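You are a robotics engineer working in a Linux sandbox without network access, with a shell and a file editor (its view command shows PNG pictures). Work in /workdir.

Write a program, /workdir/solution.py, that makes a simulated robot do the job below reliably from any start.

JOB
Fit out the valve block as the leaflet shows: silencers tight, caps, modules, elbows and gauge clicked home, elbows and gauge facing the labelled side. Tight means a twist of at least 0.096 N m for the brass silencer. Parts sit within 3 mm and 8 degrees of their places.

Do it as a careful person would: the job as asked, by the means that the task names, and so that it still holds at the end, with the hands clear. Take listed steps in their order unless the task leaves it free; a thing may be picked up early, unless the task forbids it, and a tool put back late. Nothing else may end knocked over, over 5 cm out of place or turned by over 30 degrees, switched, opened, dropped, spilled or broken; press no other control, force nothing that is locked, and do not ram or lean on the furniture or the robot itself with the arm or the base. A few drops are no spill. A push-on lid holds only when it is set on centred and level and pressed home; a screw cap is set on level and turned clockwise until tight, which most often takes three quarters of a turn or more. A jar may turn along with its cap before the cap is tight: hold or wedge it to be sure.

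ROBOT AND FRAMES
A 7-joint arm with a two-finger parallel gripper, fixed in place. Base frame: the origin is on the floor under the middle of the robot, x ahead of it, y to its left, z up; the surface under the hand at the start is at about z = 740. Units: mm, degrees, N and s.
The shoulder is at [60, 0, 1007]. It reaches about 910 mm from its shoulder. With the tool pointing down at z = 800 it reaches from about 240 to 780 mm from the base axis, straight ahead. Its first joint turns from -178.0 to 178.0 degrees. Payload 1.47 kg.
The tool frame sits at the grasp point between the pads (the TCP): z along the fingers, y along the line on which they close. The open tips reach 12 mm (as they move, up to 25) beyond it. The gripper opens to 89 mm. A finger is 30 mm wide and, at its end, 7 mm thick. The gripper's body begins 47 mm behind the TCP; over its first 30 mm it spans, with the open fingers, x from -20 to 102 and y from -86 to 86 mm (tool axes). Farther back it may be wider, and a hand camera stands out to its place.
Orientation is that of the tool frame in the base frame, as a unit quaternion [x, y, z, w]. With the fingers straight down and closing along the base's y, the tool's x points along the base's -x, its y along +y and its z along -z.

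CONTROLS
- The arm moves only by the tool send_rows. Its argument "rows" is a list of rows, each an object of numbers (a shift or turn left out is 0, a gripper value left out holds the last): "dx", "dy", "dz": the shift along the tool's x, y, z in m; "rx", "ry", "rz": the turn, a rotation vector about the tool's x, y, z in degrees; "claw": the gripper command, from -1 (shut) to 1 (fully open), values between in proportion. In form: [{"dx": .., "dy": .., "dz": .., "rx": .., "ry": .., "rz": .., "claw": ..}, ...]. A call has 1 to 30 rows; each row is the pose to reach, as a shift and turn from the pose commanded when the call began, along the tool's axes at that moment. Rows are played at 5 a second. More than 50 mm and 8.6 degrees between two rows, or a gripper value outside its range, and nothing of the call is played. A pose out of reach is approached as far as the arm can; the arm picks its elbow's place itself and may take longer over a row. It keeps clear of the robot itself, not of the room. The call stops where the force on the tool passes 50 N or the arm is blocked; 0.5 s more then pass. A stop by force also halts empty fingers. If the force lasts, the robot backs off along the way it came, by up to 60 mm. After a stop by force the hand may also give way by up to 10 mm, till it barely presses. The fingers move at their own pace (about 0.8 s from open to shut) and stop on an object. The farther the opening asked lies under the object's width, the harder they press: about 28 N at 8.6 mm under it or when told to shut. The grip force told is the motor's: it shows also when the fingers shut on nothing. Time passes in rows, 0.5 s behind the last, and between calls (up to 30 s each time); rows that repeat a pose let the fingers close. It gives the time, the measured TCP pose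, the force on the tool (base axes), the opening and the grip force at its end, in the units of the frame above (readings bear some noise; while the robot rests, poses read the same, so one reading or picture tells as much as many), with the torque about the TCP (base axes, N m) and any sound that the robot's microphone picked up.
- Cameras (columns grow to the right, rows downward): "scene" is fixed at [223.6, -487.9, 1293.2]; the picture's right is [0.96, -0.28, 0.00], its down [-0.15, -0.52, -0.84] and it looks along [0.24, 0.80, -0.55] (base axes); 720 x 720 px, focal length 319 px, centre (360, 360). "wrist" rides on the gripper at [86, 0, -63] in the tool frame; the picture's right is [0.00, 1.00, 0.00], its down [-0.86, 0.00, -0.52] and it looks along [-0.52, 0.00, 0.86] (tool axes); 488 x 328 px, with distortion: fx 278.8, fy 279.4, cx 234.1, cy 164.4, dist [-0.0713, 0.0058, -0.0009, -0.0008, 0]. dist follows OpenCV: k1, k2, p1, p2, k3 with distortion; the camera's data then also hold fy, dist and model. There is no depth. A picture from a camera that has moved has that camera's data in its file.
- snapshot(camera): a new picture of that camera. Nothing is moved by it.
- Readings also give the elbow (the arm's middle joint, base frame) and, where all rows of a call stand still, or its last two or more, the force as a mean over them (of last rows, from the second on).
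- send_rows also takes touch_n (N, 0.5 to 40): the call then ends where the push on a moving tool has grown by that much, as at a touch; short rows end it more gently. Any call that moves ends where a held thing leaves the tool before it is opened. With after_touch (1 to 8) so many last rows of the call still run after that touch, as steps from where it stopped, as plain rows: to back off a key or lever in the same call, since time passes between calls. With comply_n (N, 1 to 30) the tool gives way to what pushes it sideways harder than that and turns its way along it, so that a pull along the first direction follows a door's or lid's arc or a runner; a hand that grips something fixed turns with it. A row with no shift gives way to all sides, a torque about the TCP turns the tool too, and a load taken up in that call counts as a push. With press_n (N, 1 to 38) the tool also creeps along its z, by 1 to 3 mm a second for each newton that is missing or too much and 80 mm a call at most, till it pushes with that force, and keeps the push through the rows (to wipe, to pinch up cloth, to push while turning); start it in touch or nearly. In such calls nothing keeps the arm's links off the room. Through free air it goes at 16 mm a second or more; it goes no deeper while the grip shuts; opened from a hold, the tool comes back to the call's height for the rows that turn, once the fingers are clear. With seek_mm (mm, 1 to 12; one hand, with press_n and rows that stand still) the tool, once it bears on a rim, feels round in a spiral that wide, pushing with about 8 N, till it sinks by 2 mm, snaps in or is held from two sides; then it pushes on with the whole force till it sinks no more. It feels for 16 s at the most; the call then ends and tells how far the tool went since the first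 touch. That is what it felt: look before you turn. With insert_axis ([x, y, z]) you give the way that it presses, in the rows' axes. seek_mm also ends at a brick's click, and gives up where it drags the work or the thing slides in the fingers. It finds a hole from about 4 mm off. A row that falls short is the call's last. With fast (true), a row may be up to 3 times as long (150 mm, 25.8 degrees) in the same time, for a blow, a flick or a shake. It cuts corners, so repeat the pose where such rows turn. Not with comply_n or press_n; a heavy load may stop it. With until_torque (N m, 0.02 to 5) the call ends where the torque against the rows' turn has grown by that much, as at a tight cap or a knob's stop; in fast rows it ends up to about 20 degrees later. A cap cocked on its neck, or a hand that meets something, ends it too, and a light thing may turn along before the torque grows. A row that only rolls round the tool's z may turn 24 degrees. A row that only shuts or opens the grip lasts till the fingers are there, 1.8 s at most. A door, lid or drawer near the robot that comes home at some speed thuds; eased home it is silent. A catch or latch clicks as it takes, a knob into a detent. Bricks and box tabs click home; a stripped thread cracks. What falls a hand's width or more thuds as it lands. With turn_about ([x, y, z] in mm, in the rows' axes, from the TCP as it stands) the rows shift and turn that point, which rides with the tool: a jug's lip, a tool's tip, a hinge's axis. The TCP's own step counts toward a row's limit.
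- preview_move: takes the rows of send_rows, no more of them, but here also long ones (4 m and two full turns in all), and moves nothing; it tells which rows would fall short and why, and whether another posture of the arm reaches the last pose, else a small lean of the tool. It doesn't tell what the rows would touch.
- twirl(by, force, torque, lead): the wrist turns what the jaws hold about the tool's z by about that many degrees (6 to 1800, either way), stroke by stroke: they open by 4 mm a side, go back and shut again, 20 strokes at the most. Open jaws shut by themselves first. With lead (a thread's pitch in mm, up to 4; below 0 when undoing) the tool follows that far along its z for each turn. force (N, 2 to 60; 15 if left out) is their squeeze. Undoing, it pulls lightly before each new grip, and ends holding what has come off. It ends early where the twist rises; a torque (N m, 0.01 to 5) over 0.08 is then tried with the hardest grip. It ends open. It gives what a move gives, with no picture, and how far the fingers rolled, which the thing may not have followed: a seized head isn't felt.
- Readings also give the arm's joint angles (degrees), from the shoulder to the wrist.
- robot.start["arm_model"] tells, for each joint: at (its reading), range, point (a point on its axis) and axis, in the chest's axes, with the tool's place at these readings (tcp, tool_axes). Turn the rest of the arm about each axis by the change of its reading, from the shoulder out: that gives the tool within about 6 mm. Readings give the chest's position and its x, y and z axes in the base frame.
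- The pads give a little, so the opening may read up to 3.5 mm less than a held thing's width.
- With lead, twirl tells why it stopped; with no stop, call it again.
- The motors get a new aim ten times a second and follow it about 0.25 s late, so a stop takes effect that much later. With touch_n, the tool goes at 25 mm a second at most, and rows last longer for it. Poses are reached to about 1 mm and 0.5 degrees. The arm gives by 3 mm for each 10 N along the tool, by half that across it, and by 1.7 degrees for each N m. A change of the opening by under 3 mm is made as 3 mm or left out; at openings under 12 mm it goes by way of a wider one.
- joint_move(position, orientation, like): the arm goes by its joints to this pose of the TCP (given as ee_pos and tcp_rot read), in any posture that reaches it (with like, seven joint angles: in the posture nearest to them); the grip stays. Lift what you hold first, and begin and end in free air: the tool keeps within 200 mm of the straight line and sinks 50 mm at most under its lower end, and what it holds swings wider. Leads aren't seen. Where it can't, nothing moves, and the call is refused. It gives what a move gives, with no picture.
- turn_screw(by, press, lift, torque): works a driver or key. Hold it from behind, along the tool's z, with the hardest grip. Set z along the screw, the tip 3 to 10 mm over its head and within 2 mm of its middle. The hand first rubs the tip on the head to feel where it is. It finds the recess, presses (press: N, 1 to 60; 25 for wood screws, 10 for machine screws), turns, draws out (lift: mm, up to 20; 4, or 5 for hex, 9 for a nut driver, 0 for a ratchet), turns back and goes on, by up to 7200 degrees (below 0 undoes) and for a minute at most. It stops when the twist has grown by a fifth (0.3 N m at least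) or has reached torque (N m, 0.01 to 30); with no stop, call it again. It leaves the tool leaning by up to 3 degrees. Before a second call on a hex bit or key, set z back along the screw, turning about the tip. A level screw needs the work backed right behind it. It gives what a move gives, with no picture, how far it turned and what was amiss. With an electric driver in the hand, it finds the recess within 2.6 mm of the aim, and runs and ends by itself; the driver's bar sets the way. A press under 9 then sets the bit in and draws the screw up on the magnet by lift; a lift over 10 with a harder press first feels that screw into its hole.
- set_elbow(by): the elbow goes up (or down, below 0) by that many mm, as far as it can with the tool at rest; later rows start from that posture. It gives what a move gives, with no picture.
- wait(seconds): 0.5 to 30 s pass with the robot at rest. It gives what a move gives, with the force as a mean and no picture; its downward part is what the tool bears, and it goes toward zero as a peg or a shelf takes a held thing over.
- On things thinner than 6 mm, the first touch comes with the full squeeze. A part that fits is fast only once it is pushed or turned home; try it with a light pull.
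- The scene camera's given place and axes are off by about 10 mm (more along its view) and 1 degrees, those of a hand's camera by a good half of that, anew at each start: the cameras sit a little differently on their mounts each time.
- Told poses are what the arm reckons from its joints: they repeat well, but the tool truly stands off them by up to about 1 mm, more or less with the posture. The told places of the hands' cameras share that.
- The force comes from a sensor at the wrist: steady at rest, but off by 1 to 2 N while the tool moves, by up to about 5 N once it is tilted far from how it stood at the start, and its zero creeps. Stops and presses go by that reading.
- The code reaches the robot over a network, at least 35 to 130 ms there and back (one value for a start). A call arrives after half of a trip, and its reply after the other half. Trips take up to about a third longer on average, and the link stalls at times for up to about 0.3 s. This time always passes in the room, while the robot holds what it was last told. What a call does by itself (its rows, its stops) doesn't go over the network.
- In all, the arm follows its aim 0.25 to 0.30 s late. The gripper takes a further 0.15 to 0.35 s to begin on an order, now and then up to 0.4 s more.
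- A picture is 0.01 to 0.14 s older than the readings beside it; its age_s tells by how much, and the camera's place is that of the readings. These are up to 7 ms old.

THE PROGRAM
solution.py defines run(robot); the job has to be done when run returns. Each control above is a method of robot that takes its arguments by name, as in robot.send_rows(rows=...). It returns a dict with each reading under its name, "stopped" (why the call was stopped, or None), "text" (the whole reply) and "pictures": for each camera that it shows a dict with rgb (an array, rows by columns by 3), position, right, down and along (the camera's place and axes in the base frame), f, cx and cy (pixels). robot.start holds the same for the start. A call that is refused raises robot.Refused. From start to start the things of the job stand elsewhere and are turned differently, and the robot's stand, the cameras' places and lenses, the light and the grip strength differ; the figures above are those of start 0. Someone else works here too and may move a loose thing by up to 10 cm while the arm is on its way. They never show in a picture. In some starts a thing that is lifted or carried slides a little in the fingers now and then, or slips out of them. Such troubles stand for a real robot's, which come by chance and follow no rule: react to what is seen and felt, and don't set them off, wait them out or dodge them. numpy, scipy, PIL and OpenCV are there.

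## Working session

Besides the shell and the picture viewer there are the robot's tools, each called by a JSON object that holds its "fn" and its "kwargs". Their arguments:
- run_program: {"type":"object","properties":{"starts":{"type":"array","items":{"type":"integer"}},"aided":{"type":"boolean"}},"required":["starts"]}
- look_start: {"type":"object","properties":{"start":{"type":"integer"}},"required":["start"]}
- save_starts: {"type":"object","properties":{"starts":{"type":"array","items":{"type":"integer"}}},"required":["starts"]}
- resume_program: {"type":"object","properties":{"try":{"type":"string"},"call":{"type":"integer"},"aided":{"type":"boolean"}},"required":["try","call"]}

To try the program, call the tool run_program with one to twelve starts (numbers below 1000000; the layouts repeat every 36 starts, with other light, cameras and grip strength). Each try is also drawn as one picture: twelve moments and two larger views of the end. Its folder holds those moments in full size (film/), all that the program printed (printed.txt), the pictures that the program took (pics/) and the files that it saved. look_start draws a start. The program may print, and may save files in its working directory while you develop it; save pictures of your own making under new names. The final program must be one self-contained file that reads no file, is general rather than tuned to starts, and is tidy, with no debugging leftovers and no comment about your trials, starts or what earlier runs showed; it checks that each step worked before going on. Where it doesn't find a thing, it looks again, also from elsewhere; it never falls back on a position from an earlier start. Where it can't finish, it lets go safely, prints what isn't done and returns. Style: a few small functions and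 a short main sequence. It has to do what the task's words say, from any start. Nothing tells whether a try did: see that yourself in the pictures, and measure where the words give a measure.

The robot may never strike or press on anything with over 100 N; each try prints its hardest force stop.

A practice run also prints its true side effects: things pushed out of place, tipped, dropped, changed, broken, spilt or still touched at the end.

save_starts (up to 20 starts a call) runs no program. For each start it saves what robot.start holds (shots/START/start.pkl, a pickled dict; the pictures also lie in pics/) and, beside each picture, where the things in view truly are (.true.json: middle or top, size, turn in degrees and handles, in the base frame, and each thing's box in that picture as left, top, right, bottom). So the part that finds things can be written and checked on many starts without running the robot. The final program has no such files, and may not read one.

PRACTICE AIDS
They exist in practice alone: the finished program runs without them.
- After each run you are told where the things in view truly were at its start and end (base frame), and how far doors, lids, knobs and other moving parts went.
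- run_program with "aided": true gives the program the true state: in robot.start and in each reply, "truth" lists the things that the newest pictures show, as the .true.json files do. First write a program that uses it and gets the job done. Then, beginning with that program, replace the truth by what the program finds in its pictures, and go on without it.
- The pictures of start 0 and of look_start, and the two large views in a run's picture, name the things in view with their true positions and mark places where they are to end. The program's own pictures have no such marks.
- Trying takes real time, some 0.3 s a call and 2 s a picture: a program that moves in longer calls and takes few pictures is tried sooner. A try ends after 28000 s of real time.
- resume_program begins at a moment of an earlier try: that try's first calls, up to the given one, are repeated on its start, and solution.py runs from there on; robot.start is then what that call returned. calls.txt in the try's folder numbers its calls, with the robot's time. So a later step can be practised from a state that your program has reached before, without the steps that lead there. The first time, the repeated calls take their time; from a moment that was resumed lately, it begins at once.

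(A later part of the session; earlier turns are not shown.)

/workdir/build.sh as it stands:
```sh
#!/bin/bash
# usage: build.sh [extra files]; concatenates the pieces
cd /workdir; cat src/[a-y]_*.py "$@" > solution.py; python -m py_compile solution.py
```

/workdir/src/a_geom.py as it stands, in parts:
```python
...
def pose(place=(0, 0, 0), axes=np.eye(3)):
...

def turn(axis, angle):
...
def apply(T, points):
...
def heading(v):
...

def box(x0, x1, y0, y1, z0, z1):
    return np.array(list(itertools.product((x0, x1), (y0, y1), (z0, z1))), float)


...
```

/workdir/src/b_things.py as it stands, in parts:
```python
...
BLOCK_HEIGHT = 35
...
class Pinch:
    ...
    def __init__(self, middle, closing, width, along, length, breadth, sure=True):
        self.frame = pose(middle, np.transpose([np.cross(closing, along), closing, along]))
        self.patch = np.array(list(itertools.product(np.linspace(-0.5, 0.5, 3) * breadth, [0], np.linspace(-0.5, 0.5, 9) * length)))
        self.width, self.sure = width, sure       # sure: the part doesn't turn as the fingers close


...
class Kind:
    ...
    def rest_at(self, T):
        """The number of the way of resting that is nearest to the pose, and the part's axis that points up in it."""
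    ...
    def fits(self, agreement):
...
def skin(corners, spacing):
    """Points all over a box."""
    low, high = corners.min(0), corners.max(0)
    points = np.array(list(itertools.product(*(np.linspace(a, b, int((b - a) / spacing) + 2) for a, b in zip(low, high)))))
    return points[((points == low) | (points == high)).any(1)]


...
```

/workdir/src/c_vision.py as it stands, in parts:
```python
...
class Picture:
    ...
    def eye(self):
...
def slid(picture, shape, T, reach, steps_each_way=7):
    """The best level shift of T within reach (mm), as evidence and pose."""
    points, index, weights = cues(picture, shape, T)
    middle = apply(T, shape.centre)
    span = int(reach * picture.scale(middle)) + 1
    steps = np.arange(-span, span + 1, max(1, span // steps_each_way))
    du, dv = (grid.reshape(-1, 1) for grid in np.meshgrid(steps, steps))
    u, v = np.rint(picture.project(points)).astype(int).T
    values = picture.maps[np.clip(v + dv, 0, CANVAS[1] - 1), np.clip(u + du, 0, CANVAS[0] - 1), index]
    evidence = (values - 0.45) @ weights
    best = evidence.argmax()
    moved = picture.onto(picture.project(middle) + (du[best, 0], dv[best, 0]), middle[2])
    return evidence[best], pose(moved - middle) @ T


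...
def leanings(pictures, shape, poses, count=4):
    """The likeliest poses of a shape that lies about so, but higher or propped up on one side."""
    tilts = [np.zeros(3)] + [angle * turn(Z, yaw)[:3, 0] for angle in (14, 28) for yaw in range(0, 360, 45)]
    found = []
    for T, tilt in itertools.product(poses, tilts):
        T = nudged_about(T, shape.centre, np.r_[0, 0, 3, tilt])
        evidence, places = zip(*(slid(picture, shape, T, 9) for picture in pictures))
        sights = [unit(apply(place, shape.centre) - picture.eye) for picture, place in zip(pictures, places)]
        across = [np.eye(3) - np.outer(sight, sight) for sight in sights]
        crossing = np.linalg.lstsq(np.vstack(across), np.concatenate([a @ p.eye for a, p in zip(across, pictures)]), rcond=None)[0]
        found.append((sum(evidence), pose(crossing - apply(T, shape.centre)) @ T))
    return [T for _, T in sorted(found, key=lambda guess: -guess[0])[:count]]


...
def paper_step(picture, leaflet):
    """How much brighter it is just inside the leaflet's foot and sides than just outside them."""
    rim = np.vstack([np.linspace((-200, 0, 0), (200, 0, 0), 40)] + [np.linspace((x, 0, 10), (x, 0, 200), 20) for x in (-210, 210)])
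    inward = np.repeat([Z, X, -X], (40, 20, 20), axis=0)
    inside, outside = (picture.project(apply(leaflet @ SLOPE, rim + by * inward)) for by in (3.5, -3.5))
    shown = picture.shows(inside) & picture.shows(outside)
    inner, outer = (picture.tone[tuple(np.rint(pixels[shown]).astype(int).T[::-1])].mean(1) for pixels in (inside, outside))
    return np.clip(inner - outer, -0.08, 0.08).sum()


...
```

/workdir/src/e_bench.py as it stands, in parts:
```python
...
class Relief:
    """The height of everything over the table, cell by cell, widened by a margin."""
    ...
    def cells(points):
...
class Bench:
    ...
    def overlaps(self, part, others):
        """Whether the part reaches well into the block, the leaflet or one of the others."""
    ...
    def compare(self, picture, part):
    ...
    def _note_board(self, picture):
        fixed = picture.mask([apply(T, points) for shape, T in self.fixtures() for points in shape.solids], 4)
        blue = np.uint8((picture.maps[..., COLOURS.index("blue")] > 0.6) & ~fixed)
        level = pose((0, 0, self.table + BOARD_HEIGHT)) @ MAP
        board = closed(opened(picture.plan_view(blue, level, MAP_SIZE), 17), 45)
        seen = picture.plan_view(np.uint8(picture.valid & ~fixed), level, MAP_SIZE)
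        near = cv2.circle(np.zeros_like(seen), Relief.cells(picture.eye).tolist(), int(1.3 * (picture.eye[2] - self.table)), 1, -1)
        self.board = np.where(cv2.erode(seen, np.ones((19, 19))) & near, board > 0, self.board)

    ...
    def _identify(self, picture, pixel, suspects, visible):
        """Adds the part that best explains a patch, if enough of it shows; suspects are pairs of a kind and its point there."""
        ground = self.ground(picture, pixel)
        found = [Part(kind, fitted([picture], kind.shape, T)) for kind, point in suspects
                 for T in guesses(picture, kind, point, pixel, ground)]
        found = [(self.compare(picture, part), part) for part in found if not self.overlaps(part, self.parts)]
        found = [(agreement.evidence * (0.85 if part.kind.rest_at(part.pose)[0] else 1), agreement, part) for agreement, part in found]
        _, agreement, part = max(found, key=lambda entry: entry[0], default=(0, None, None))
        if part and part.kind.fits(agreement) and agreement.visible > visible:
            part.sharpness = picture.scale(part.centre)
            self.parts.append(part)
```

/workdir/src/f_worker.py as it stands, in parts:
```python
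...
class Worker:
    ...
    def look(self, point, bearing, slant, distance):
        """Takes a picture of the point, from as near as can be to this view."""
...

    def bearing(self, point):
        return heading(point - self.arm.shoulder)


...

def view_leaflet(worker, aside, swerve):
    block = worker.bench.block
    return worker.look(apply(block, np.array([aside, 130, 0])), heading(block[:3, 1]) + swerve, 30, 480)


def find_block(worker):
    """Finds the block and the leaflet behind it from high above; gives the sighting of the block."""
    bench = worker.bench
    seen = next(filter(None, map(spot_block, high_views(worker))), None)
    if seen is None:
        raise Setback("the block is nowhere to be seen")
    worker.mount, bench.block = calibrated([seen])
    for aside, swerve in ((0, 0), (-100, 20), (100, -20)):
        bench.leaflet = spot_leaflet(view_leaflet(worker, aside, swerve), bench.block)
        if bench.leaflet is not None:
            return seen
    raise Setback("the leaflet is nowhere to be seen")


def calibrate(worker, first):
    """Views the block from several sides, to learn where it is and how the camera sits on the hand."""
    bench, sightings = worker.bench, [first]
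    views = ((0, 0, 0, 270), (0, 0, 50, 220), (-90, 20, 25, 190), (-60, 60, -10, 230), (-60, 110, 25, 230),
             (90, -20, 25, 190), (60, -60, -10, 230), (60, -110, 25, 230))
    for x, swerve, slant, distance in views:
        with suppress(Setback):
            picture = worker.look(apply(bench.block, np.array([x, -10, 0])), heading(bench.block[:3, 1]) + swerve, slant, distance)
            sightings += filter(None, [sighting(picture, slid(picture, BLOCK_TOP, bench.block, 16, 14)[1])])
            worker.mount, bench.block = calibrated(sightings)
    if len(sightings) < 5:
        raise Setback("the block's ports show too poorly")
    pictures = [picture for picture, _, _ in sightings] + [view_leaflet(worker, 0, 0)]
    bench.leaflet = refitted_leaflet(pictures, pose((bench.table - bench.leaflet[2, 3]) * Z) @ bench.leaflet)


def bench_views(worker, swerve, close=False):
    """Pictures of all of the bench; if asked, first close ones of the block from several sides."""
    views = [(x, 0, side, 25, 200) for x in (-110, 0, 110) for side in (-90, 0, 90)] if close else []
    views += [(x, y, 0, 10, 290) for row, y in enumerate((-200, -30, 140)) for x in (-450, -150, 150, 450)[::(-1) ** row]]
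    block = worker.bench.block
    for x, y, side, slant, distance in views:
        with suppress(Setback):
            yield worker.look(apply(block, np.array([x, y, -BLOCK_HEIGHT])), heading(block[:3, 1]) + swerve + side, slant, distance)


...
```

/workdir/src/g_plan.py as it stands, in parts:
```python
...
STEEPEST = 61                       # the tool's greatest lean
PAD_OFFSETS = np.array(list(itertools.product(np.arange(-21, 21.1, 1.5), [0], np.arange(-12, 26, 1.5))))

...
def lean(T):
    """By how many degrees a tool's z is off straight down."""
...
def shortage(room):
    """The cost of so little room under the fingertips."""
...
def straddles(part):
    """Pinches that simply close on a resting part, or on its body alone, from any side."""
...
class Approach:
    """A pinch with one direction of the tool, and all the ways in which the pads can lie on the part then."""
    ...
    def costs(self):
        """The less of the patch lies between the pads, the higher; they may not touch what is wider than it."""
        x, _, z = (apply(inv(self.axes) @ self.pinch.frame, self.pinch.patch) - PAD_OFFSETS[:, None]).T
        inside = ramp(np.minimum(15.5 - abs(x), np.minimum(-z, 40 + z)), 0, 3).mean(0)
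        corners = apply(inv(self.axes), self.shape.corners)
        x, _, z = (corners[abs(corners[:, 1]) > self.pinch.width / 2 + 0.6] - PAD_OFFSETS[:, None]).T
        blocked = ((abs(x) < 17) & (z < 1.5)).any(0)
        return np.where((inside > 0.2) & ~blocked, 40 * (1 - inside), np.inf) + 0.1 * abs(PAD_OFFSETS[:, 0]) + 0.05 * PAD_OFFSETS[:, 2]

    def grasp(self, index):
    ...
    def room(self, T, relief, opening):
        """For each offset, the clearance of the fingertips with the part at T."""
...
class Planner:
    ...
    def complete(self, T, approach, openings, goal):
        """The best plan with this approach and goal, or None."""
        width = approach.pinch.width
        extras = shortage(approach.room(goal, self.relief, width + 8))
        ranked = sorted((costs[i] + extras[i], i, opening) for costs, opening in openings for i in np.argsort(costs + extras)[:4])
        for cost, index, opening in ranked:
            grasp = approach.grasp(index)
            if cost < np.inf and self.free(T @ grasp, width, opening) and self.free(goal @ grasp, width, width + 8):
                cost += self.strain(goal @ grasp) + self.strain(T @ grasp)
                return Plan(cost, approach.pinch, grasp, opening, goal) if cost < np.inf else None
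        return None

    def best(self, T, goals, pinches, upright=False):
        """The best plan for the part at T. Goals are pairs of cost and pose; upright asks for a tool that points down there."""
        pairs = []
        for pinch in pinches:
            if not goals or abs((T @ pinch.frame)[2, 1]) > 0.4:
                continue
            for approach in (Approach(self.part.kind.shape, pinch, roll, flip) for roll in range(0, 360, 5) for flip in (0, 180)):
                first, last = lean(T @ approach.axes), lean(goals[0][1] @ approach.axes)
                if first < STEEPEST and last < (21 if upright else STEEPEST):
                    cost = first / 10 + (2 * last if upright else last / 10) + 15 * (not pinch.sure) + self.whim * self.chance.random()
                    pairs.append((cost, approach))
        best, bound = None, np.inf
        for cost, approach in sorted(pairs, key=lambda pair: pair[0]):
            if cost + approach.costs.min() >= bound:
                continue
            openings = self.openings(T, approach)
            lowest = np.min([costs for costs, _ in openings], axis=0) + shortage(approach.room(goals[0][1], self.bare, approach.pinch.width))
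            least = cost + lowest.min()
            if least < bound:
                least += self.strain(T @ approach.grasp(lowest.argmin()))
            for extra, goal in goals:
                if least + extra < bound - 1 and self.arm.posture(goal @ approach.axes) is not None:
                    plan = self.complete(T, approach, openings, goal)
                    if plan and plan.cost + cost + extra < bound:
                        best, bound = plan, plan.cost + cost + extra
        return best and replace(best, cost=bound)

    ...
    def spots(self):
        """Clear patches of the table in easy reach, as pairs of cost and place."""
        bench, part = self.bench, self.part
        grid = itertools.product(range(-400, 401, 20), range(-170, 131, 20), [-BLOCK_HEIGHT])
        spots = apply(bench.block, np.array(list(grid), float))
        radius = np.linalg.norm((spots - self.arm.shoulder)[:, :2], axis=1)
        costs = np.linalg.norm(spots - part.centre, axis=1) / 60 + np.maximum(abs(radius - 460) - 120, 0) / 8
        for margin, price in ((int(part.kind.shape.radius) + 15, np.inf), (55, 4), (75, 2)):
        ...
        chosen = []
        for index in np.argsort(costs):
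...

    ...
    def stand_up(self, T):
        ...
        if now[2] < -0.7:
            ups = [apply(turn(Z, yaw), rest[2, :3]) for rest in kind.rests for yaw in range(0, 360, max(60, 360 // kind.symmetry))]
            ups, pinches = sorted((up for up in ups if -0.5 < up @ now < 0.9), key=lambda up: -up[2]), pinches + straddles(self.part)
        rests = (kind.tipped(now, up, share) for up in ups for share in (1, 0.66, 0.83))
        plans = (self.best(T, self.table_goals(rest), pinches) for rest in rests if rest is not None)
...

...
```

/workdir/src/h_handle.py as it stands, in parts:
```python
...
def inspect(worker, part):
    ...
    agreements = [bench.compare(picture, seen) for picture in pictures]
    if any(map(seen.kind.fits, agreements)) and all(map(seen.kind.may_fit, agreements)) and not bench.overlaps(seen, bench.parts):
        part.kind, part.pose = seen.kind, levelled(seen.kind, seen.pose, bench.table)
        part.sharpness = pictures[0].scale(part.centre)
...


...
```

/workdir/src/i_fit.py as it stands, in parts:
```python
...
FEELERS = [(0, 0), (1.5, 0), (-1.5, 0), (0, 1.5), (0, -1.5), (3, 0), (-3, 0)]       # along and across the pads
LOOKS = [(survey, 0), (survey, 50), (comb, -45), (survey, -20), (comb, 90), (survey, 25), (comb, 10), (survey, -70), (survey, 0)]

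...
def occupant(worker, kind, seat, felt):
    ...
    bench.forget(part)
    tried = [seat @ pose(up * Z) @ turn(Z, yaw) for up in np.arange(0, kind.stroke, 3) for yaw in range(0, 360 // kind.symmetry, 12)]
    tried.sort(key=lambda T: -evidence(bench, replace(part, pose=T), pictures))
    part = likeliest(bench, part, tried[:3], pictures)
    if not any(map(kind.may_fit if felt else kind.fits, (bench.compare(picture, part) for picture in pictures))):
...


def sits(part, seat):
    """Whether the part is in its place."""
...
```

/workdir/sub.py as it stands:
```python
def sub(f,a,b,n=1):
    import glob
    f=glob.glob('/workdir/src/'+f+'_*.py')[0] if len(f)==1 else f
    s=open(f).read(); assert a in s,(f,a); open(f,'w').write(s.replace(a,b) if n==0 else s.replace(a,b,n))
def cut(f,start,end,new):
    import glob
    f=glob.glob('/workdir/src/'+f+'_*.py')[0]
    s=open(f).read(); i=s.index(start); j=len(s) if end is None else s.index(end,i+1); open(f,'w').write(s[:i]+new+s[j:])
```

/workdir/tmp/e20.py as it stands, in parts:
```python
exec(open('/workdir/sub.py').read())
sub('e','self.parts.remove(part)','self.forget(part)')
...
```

```bash
cd /workdir && cat > tmp/e21.py <<'EOF'
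exec(open('/workdir/sub.py').read())
sub('b','''        self.patch = np.array(list(itertools.product(np.linspace(-0.5, 0.5, 3) * breadth, [0], np.linspace(-0.5, 0.5, 9) * length)))
''','''        self.patch = grid(np.linspace(-0.5, 0.5, 3) * breadth, [0], np.linspace(-0.5, 0.5, 9) * length)
''')
sub('a','''def box(x0, x1, y0, y1, z0, z1):
    return np.array(list(itertools.product((x0, x1), (y0, y1), (z0, z1))), float)
''','''def grid(xs, ys, zs):
    return np.array(list(itertools.product(xs, ys, zs)), float)


def box(x0, x1, y0, y1, z0, z1):
    return grid((x0, x1), (y0, y1), (z0, z1))
''')
sub('b','''np.array(list(itertools.product(*(np.linspace(a, b, int((b - a) / spacing) + 2) for a, b in zip(low, high)))))''','''grid(*(np.linspace(a, b, int((b - a) / spacing) + 2) for a, b in zip(low, high)))''')
sub('g','np.array(list(itertools.product(np.arange(-21, 21.1, 1.5), [0], np.arange(-12, 26, 1.5))))','grid(np.arange(-21, 21.1, 1.5), [0], np.arange(-12, 26, 1.5))')
sub('g','''        grid = itertools.product(range(-400, 401, 20), range(-170, 131, 20), [-BLOCK_HEIGHT])
        spots = apply(bench.block, np.array(list(grid), float))
''','''        spots = apply(bench.block, grid(range(-400, 401, 20), range(-170, 131, 20), [-BLOCK_HEIGHT]))
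''')
sub('c','du, dv = (grid.reshape(-1, 1) for grid in np.meshgrid(steps, steps))','du, dv = (shifts.reshape(-1, 1) for shifts in np.meshgrid(steps, steps))')
sub('c','''        across = [np.eye(3) - np.outer(sight, sight) for sight in sights]
        crossing = np.linalg.lstsq(np.vstack(across), np.concatenate([a @ p.eye for a, p in zip(across, pictures)]), rcond=None)[0]
''','''        across = [np.eye(3) - np.outer(sight, sight) for sight in sights]
        eyes = np.concatenate([plane @ picture.eye for plane, picture in zip(across, pictures)])
        crossing = np.linalg.lstsq(np.vstack(across), eyes, rcond=None)[0]
''')
sub('c','''np.vstack([np.linspace((-200, 0, 0), (200, 0, 0), 40)] + [np.linspace((x, 0, 10), (x, 0, 200), 20) for x in (-210, 210)])''','''np.vstack([grid(np.linspace(-200, 200, 40), [0], [0]), grid((-210, 210), [0], np.linspace(10, 200, 20))])''')
sub('e','''        near = cv2.circle(np.zeros_like(seen), Relief.cells(picture.eye).tolist(), int(1.3 * (picture.eye[2] - self.table)), 1, -1)
''','''        radius = int(1.3 * (picture.eye[2] - self.table))
        near = cv2.circle(np.zeros_like(seen), Relief.cells(picture.eye).tolist(), radius, 1, -1)
''')
sub('e','''        found = [(self.compare(picture, part), part) for part in found if not self.overlaps(part, self.parts)]
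        found = [(agreement.evidence * (0.85 if part.kind.rest_at(part.pose)[0] else 1), agreement, part) for agreement, part in found]
        _, agreement, part = max(found, key=lambda entry: entry[0], default=(0, None, None))
        if part and part.kind.fits(agreement) and agreement.visible > visible:
''','''        part = max((part for part in found if not self.overlaps(part, self.parts)), default=None,
                   key=lambda part: self.compare(picture, part).evidence * (0.85 if part.kind.rest_at(part.pose)[0] else 1))
        agreement = part and self.compare(picture, part)
        if part and part.kind.fits(agreement) and agreement.visible > visible:
''')
sub('f','''    def bearing(self, point):''','''    def look_by_block(self, place, swerve, slant, distance):
        """The same, with the place in the block's frame and the bearing counted from the block's back."""
        block = self.bench.block
        return self.look(apply(block, np.array(place)), heading(block[:3, 1]) + swerve, slant, distance)

    def bearing(self, point):''')
cut('f','def view_leaflet','def find_block','')
sub('f','view_leaflet(worker, aside, swerve)','worker.look_by_block((aside, 130, 0), swerve, 30, 480)')
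sub('f','''    pictures = [picture for picture, _, _ in sightings] + [view_leaflet(worker, 0, 0)]
''','''    pictures = [picture for picture, _, _ in sightings]
    with suppress(Setback):
        pictures.append(worker.look_by_block((0, 130, 0), 0, 30, 480))
''')
sub('f','worker.look(apply(bench.block, np.array([x, -10, 0])), heading(bench.block[:3, 1]) + swerve, slant, distance)','worker.look_by_block((x, -10, 0), swerve, slant, distance)')
sub('f','''    block = worker.bench.block
    for x, y, side''','''    for x, y, side''')
sub('f','worker.look(apply(block, np.array([x, y, -BLOCK_HEIGHT])), heading(block[:3, 1]) + swerve + side, slant, distance)','worker.look_by_block((x, y, -BLOCK_HEIGHT), swerve + side, slant, distance)')
sub('f','to learn where it is and how the camera sits on the hand.','to learn just where it and the leaflet are and how the camera sits.')
sub('g','''        return np.where((inside > 0.2) & ~blocked, 40 * (1 - inside), np.inf) + 0.1 * abs(PAD_OFFSETS[:, 0]) + 0.05 * PAD_OFFSETS[:, 2]
''','''        off_centre = 0.1 * abs(PAD_OFFSETS[:, 0]) + 0.05 * PAD_OFFSETS[:, 2]
        return np.where((inside > 0.2) & ~blocked, 40 * (1 - inside), np.inf) + off_centre
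''')
sub('g','''        ranked = sorted((costs[i] + extras[i], i, opening) for costs, opening in openings for i in np.argsort(costs + extras)[:4])
''','''        ranked = sorted((costs[i] + extras[i], i, opening)
                        for costs, opening in openings for i in np.argsort(costs + extras)[:4])
''')
cut('g','    def best(self','        best, bound = None','''    def approaches(self, T, goal, pinches, upright):
        """The approaches that lean little enough both at T and at the goal, with their costs; the cheapest first."""
        pairs = []
        for pinch, roll, flip in itertools.product(pinches, range(0, 360, 5), (0, 180)):
            if abs((T @ pinch.frame)[2, 1]) <= 0.4:
                approach = Approach(self.part.kind.shape, pinch, roll, flip)
                first, last = lean(T @ approach.axes), lean(goal @ approach.axes)
                if first < STEEPEST and last < (21 if upright else STEEPEST):
                    cost = first / 10 + (2 * last if upright else last / 10) + 15 * (not pinch.sure)
                    pairs.append((cost + self.whim * self.chance.random(), approach))
        return sorted(pairs, key=lambda pair: pair[0])

    def best(self, T, goals, pinches, upright=False):
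        """The best plan for the part at T. Goals are pairs of cost and pose; upright asks for a tool that points down there."""
        if not goals:
            return None
''')
sub('g','for cost, approach in sorted(pairs, key=lambda pair: pair[0]):','for cost, approach in self.approaches(T, goals[0][1], pinches, upright):')
sub('g','''            lowest = np.min([costs for costs, _ in openings], axis=0) + shortage(approach.room(goals[0][1], self.bare, approach.pinch.width))
''','''            lowest = np.min([costs for costs, _ in openings], axis=0)
            lowest += shortage(approach.room(goals[0][1], self.bare, approach.pinch.width))
''')
sub('g','''            ups = [apply(turn(Z, yaw), rest[2, :3]) for rest in kind.rests for yaw in range(0, 360, max(60, 360 // kind.symmetry))]
            ups, pinches = sorted((up for up in ups if -0.5 < up @ now < 0.9), key=lambda up: -up[2]), pinches + straddles(self.part)
''','''            yaws = range(0, 360, max(60, 360 // kind.symmetry))
            ups = [apply(turn(Z, yaw), rest[2, :3]) for rest in kind.rests for yaw in yaws]
            ups = sorted((up for up in ups if -0.5 < up @ now < 0.9), key=lambda up: -up[2])
            pinches = pinches + straddles(self.part)
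''')
sub('h','''    if any(map(seen.kind.fits, agreements)) and all(map(seen.kind.may_fit, agreements)) and not bench.overlaps(seen, bench.parts):
''','''    shown = any(map(seen.kind.fits, agreements)) and all(map(seen.kind.may_fit, agreements))
    if shown and not bench.overlaps(seen, bench.parts):
''')
sub('i','(survey, 25), (comb, 10), (survey, -70), (survey, 0)]','(survey, 25), (comb, 10), (survey, -70)]')
sub('i','''    tried = [seat @ pose(up * Z) @ turn(Z, yaw) for up in np.arange(0, kind.stroke, 3) for yaw in range(0, 360 // kind.symmetry, 12)]
''','''    tried = [seat @ pose(up * Z) @ turn(Z, yaw)
             for up in np.arange(0, kind.stroke, 3) for yaw in range(0, 360 // kind.symmetry, 12)]
''')
EOF
python3 tmp/e21.py; ./build.sh; python3 tmp/lint.py; python3 tmp/c30.py | sed 's/np.float64//g' | head -4; python3 tmp/c24.py | cut -c1-60;  python3 tmp/c23.py | head -3 | cut -c1-50; sed -n '200,204p' runs/020_start42/calls.txt | cut -c1-250; grep -m2 -i "twirl" runs/020_start42/calls.txt | cut -c1-250; ls runs/020_start42; cat src/j_main.py | tail -18
```

```text
once: ['__post_init__', 'run']
undefined: {'refusal', 'setback', 'lack'}
1702 lines
019_start40 elbow [534.9  126.71 757.75] [ 0.  0. -1.] [((0.76), (0.6)), ((0.67), (0.41))] False
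up 16 w28 lean 0/59 [ 0.86  0.   -0.51] 3s
019_start45 elbow [276.71 212.87 757.68] [ 0. -0. -1.] [((0.58), (0.35)), ((0.81), (0.47))] False
up 26 w28 lean 0/59 [ 0.86 -0.   -0.51] 6s
166 213
take 175 [('elbow', array([-99., -12.,   7.]), Match(evidenc
015_start2 8 [-0.3 -3.5  0.  -0.3] [-0.3 -3.5  0. 
018_start17 8 [-0.5  4.1  0.   0. ] [-0.5  4.1  0.
018_start6 8 [-8.  -5.   0.   0.5] [-8.  -5.   0. 
200 327.1 s joint_move
201 329.6 s joint_move
202 332.1 s joint_move
203 333.1 s wait
204 333.2 s snapshot
275 512.7 s twirl
276 548.1 s twirl
calls.txt
events.txt
film
film.png
log.pkl
pics
printed.txt
solution.py
trace.txt


def run(robot):
    worker = Worker(robot)
    steps = [(kind, place) for kind in KINDS for place in kind.seats]
    try:
        calibrate(worker, find_block(worker))
        survey(worker)
        while steps:
            kind, place = steps[0]
            if not fit(worker, kind, worker.bench.block @ pose(place)):
                raise Setback(f"the {kind.name} could not be fitted")
            steps.pop(0)
    except Setback as setback:
        print(f"Stopping: {setback}.")
    if worker.bench.leaflet is not None:
        stand_clear(worker)
    print("Not fitted: " + ", ".join(kind.name for kind, _ in steps) if steps else "All parts are fitted.")
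```

```bash
cd /workdir && ./build.sh && wc -l solution.py && cat src/j_main.py && python tmp/lint.py 2>&1 | tail -5
```

```text
1701 solution.py


# ---------------------------------------------------------------- the job

def stand_clear(worker):
    """Takes the hand up and away from the work."""
    point = apply(worker.bench.block, np.array([0, -60, 0]))
    with suppress(Setback):
        worker.look(point, worker.bearing(point), 20, 330)


def run(robot):
    worker = Worker(robot)
    steps = [(kind, place) for kind in KINDS for place in kind.seats]
    try:
        calibrate(worker, find_block(worker))
        survey(worker)
        while steps:
            kind, place = steps[0]
            if not fit(worker, kind, worker.bench.block @ pose(place)):
                raise Setback(f"the {kind.name} could not be fitted")
            steps.pop(0)
    except Setback as setback:
        print(f"Stopping: {setback}.")
    if worker.bench.leaflet is not None:
        stand_clear(worker)
    print("Not fitted: " + ", ".join(kind.name for kind, _ in steps) if steps else "All parts are fitted.")
once: ['__post_init__', 'run']
undefined: {'refusal', 'lack', 'setback'}
1702 lines
```

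```bash
cd /workdir && cat src/f_worker.py
```

```text
# ---------------------------------------------------------------- moving about and looking

def camera_pose(point, bearing, slant, distance):
    """A camera that looks at the point, toward this bearing and this far off straight down."""
    axes = (turn(Z, bearing) @ turn(Y, 180 - slant) @ turn(Z, 90))[:3, :3]
    return pose(point - distance * axes[:, 2], axes)


class Worker:
    """The arm and its camera at the bench."""

    def __init__(self, robot):
        self.arm = Arm(robot)
        self.bench = Bench(self.arm.shoulder)
        self.mount = np.eye(4)
        self.first = Picture(robot.start["pictures"]["wrist"], self.arm.tool, self.arm.opening, self.mount)
        self.told_camera = inv(self.arm.tool) @ self.first.told
        self.held = self.hold = None        # the part in the hand, and its pose in the tool's frame
        self.taken_at = None                # the tool's pose where it took that part
        self.chance = np.random.default_rng(0)

    def photograph(self):
        shot = self.arm.robot.snapshot(camera="wrist")["pictures"]["wrist"]
        return Picture(shot, self.arm.tool, self.arm.opening, self.mount)

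    def body(self):
        """Points on the hand and on what it holds, in the tool's frame."""
        points = hand_points(round(self.arm.opening))
        return points if self.held is None else np.vstack([points, apply(self.hold, self.held.kind.shape.corners)])

    def raised(self, tool, relief):
        """The tool's pose, lifted until the hand is well clear of everything."""
        return pose(max(0, 25 - relief.clearance(apply(tool, self.body()))) * Z) @ tool

    def passes(self, corners, relief):
        """Whether the arm keeps clear of everything on the way through these postures."""
        body, needed = self.body()[::2], -np.inf
        for start, end in zip(corners, corners[1:]):
            for joints in np.linspace(start, end, int(np.abs(end - start).max() / 2.5) + 2):
                room = relief.clearance(np.vstack([apply(self.arm.forward(joints)[0], body), self.arm.link_points(joints)]))
                if room < needed:
                    return False
                needed = min(12, max(needed, room - 2))     # from a tight place, it may not get tighter
        return True

    def travel(self, target):
        """Goes over everything to the target, or to where the hand is just clear above it."""
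        arm, relief = self.arm, self.bench.relief(15, self.held)
        over, rise = self.raised(target, relief), self.raised(arm.aim, relief)
        goal = arm.posture(over)
        if goal is None:
            raise Setback("the place is out of reach")
        if rise[2, 3] > arm.tool[2, 3] + 5:
            with suppress(Setback) if self.held is None else nullcontext():
                arm.glide(rise)
        for lean in (0, 4, 8, 15, 25, 40):
            back = lean * np.eye(7)[1]
            route = [arm.joints, arm.joints - back, goal - back, goal] if lean else [arm.joints, goal]
            if self.passes(route, relief):
                for joints in route[1:]:
                    arm.swing(joints)
                return over
        raise Setback("there is no free way")

    def viewpoint(self, point, bearing, slant, distance):
        """The free and reachable pose of the tool that comes nearest to giving this view."""
        relief, body = self.bench.relief(15, self.held), self.body()
        changes = itertools.product(range(-180, 180, 20), range(-60, 61, 10), (0, 40, 80, 140))
        for swerve, tip, farther in sorted(changes, key=lambda c: abs(c[0]) / 2 + abs(c[1]) + c[2] / 2.5):
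            if -25 <= slant + tip <= 60:
                camera = camera_pose(point, bearing + swerve, slant + tip, distance + farther)
                tool = camera @ inv(self.told_camera @ self.mount)
                if relief.clearance(apply(tool, body)) > 25 and self.arm.posture(tool) is not None:
                    yield tool

    def look(self, point, bearing, slant, distance):
        """Takes a picture of the point, from as near as can be to this view."""
        for tool in itertools.islice(self.viewpoint(point, bearing, slant, distance), 0, 12, 3):
            try:
                self.travel(tool)
            except Setback:
                continue
            self.arm.call("wait", seconds=0.5)
            return self.photograph()
        raise Setback("no view of the place can be had")

    def look_by_block(self, place, swerve, slant, distance):
        """The same, with the place in the block's frame and the bearing counted from the block's back."""
        block = self.bench.block
        return self.look(apply(block, np.array(place)), heading(block[:3, 1]) + swerve, slant, distance)

    def bearing(self, point):
        return heading(point - self.arm.shoulder)


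def high_views(worker):
    """Pictures from high over the bench, all round."""
    yield worker.first
    for radius, bearing in itertools.product((480, 620), (0, 35, -30, 60, -55)):
        point = apply(turn(Z, bearing), radius * X) + (*worker.arm.shoulder[:2], TABLE)
        with suppress(Setback):
            yield worker.look(point, bearing, 20, 450)


def find_block(worker):
    """Finds the block and the leaflet behind it from high above; gives the sighting of the block."""
    bench = worker.bench
    seen = next(filter(None, map(spot_block, high_views(worker))), None)
    if seen is None:
        raise Setback("the block is nowhere to be seen")
    worker.mount, bench.block = calibrated([seen])
    for aside, swerve in ((0, 0), (-100, 20), (100, -20)):
        bench.leaflet = spot_leaflet(worker.look_by_block((aside, 130, 0), swerve, 30, 480), bench.block)
        if bench.leaflet is not None:
            return seen
    raise Setback("the leaflet is nowhere to be seen")


def calibrate(worker, first):
    """Views the block from several sides, to learn just where it and the leaflet are and how the camera sits."""
    bench, sightings = worker.bench, [first]
    views = ((0, 0, 0, 270), (0, 0, 50, 220), (-90, 20, 25, 190), (-60, 60, -10, 230), (-60, 110, 25, 230),
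             (90, -20, 25, 190), (60, -60, -10, 230), (60, -110, 25, 230))
    for x, swerve, slant, distance in views:
        with suppress(Setback):
            picture = worker.look_by_block((x, -10, 0), swerve, slant, distance)
            sightings += filter(None, [sighting(picture, slid(picture, BLOCK_TOP, bench.block, 16, 14)[1])])
            worker.mount, bench.block = calibrated(sightings)
    if len(sightings) < 5:
        raise Setback("the block's ports show too poorly")
    pictures = [picture for picture, _, _ in sightings]
    with suppress(Setback):
        pictures.append(worker.look_by_block((0, 130, 0), 0, 30, 480))
    bench.leaflet = refitted_leaflet(pictures, pose((bench.table - bench.leaflet[2, 3]) * Z) @ bench.leaflet)


def bench_views(worker, swerve, close=False):
    """Pictures of all of the bench; if asked, first close ones of the block from several sides."""
    views = [(x, 0, side, 25, 200) for x in (-110, 0, 110) for side in (-90, 0, 90)] if close else []
    views += [(x, y, 0, 10, 290) for row, y in enumerate((-200, -30, 140)) for x in (-450, -150, 150, 450)[::(-1) ** row]]
    for x, y, side, slant, distance in views:
        with suppress(Setback):
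            yield worker.look_by_block((x, y, -BLOCK_HEIGHT), swerve + side, slant, distance)


def survey(worker, swerve=0, wanted=None):
    """Looks over all of the bench for loose parts, or until it has one of the wanted kind."""
    for picture in bench_views(worker, swerve):
        worker.bench.take_in(picture)
        if any(part.kind is wanted for part in worker.bench.loose()):
            return


def comb(worker, swerve, wanted):
    """Looks for a part that is partly hidden or doesn't show its colour."""
    for picture in bench_views(worker, swerve, close=True):
        worker.bench.take_in(picture)
        worker.bench.rummage(picture, wanted)


def look_around(worker, point):
    for swerve in (-40, 40):
        worker.bench.take_in(worker.look(point, worker.bearing(point) + swerve, 20, 220))
```

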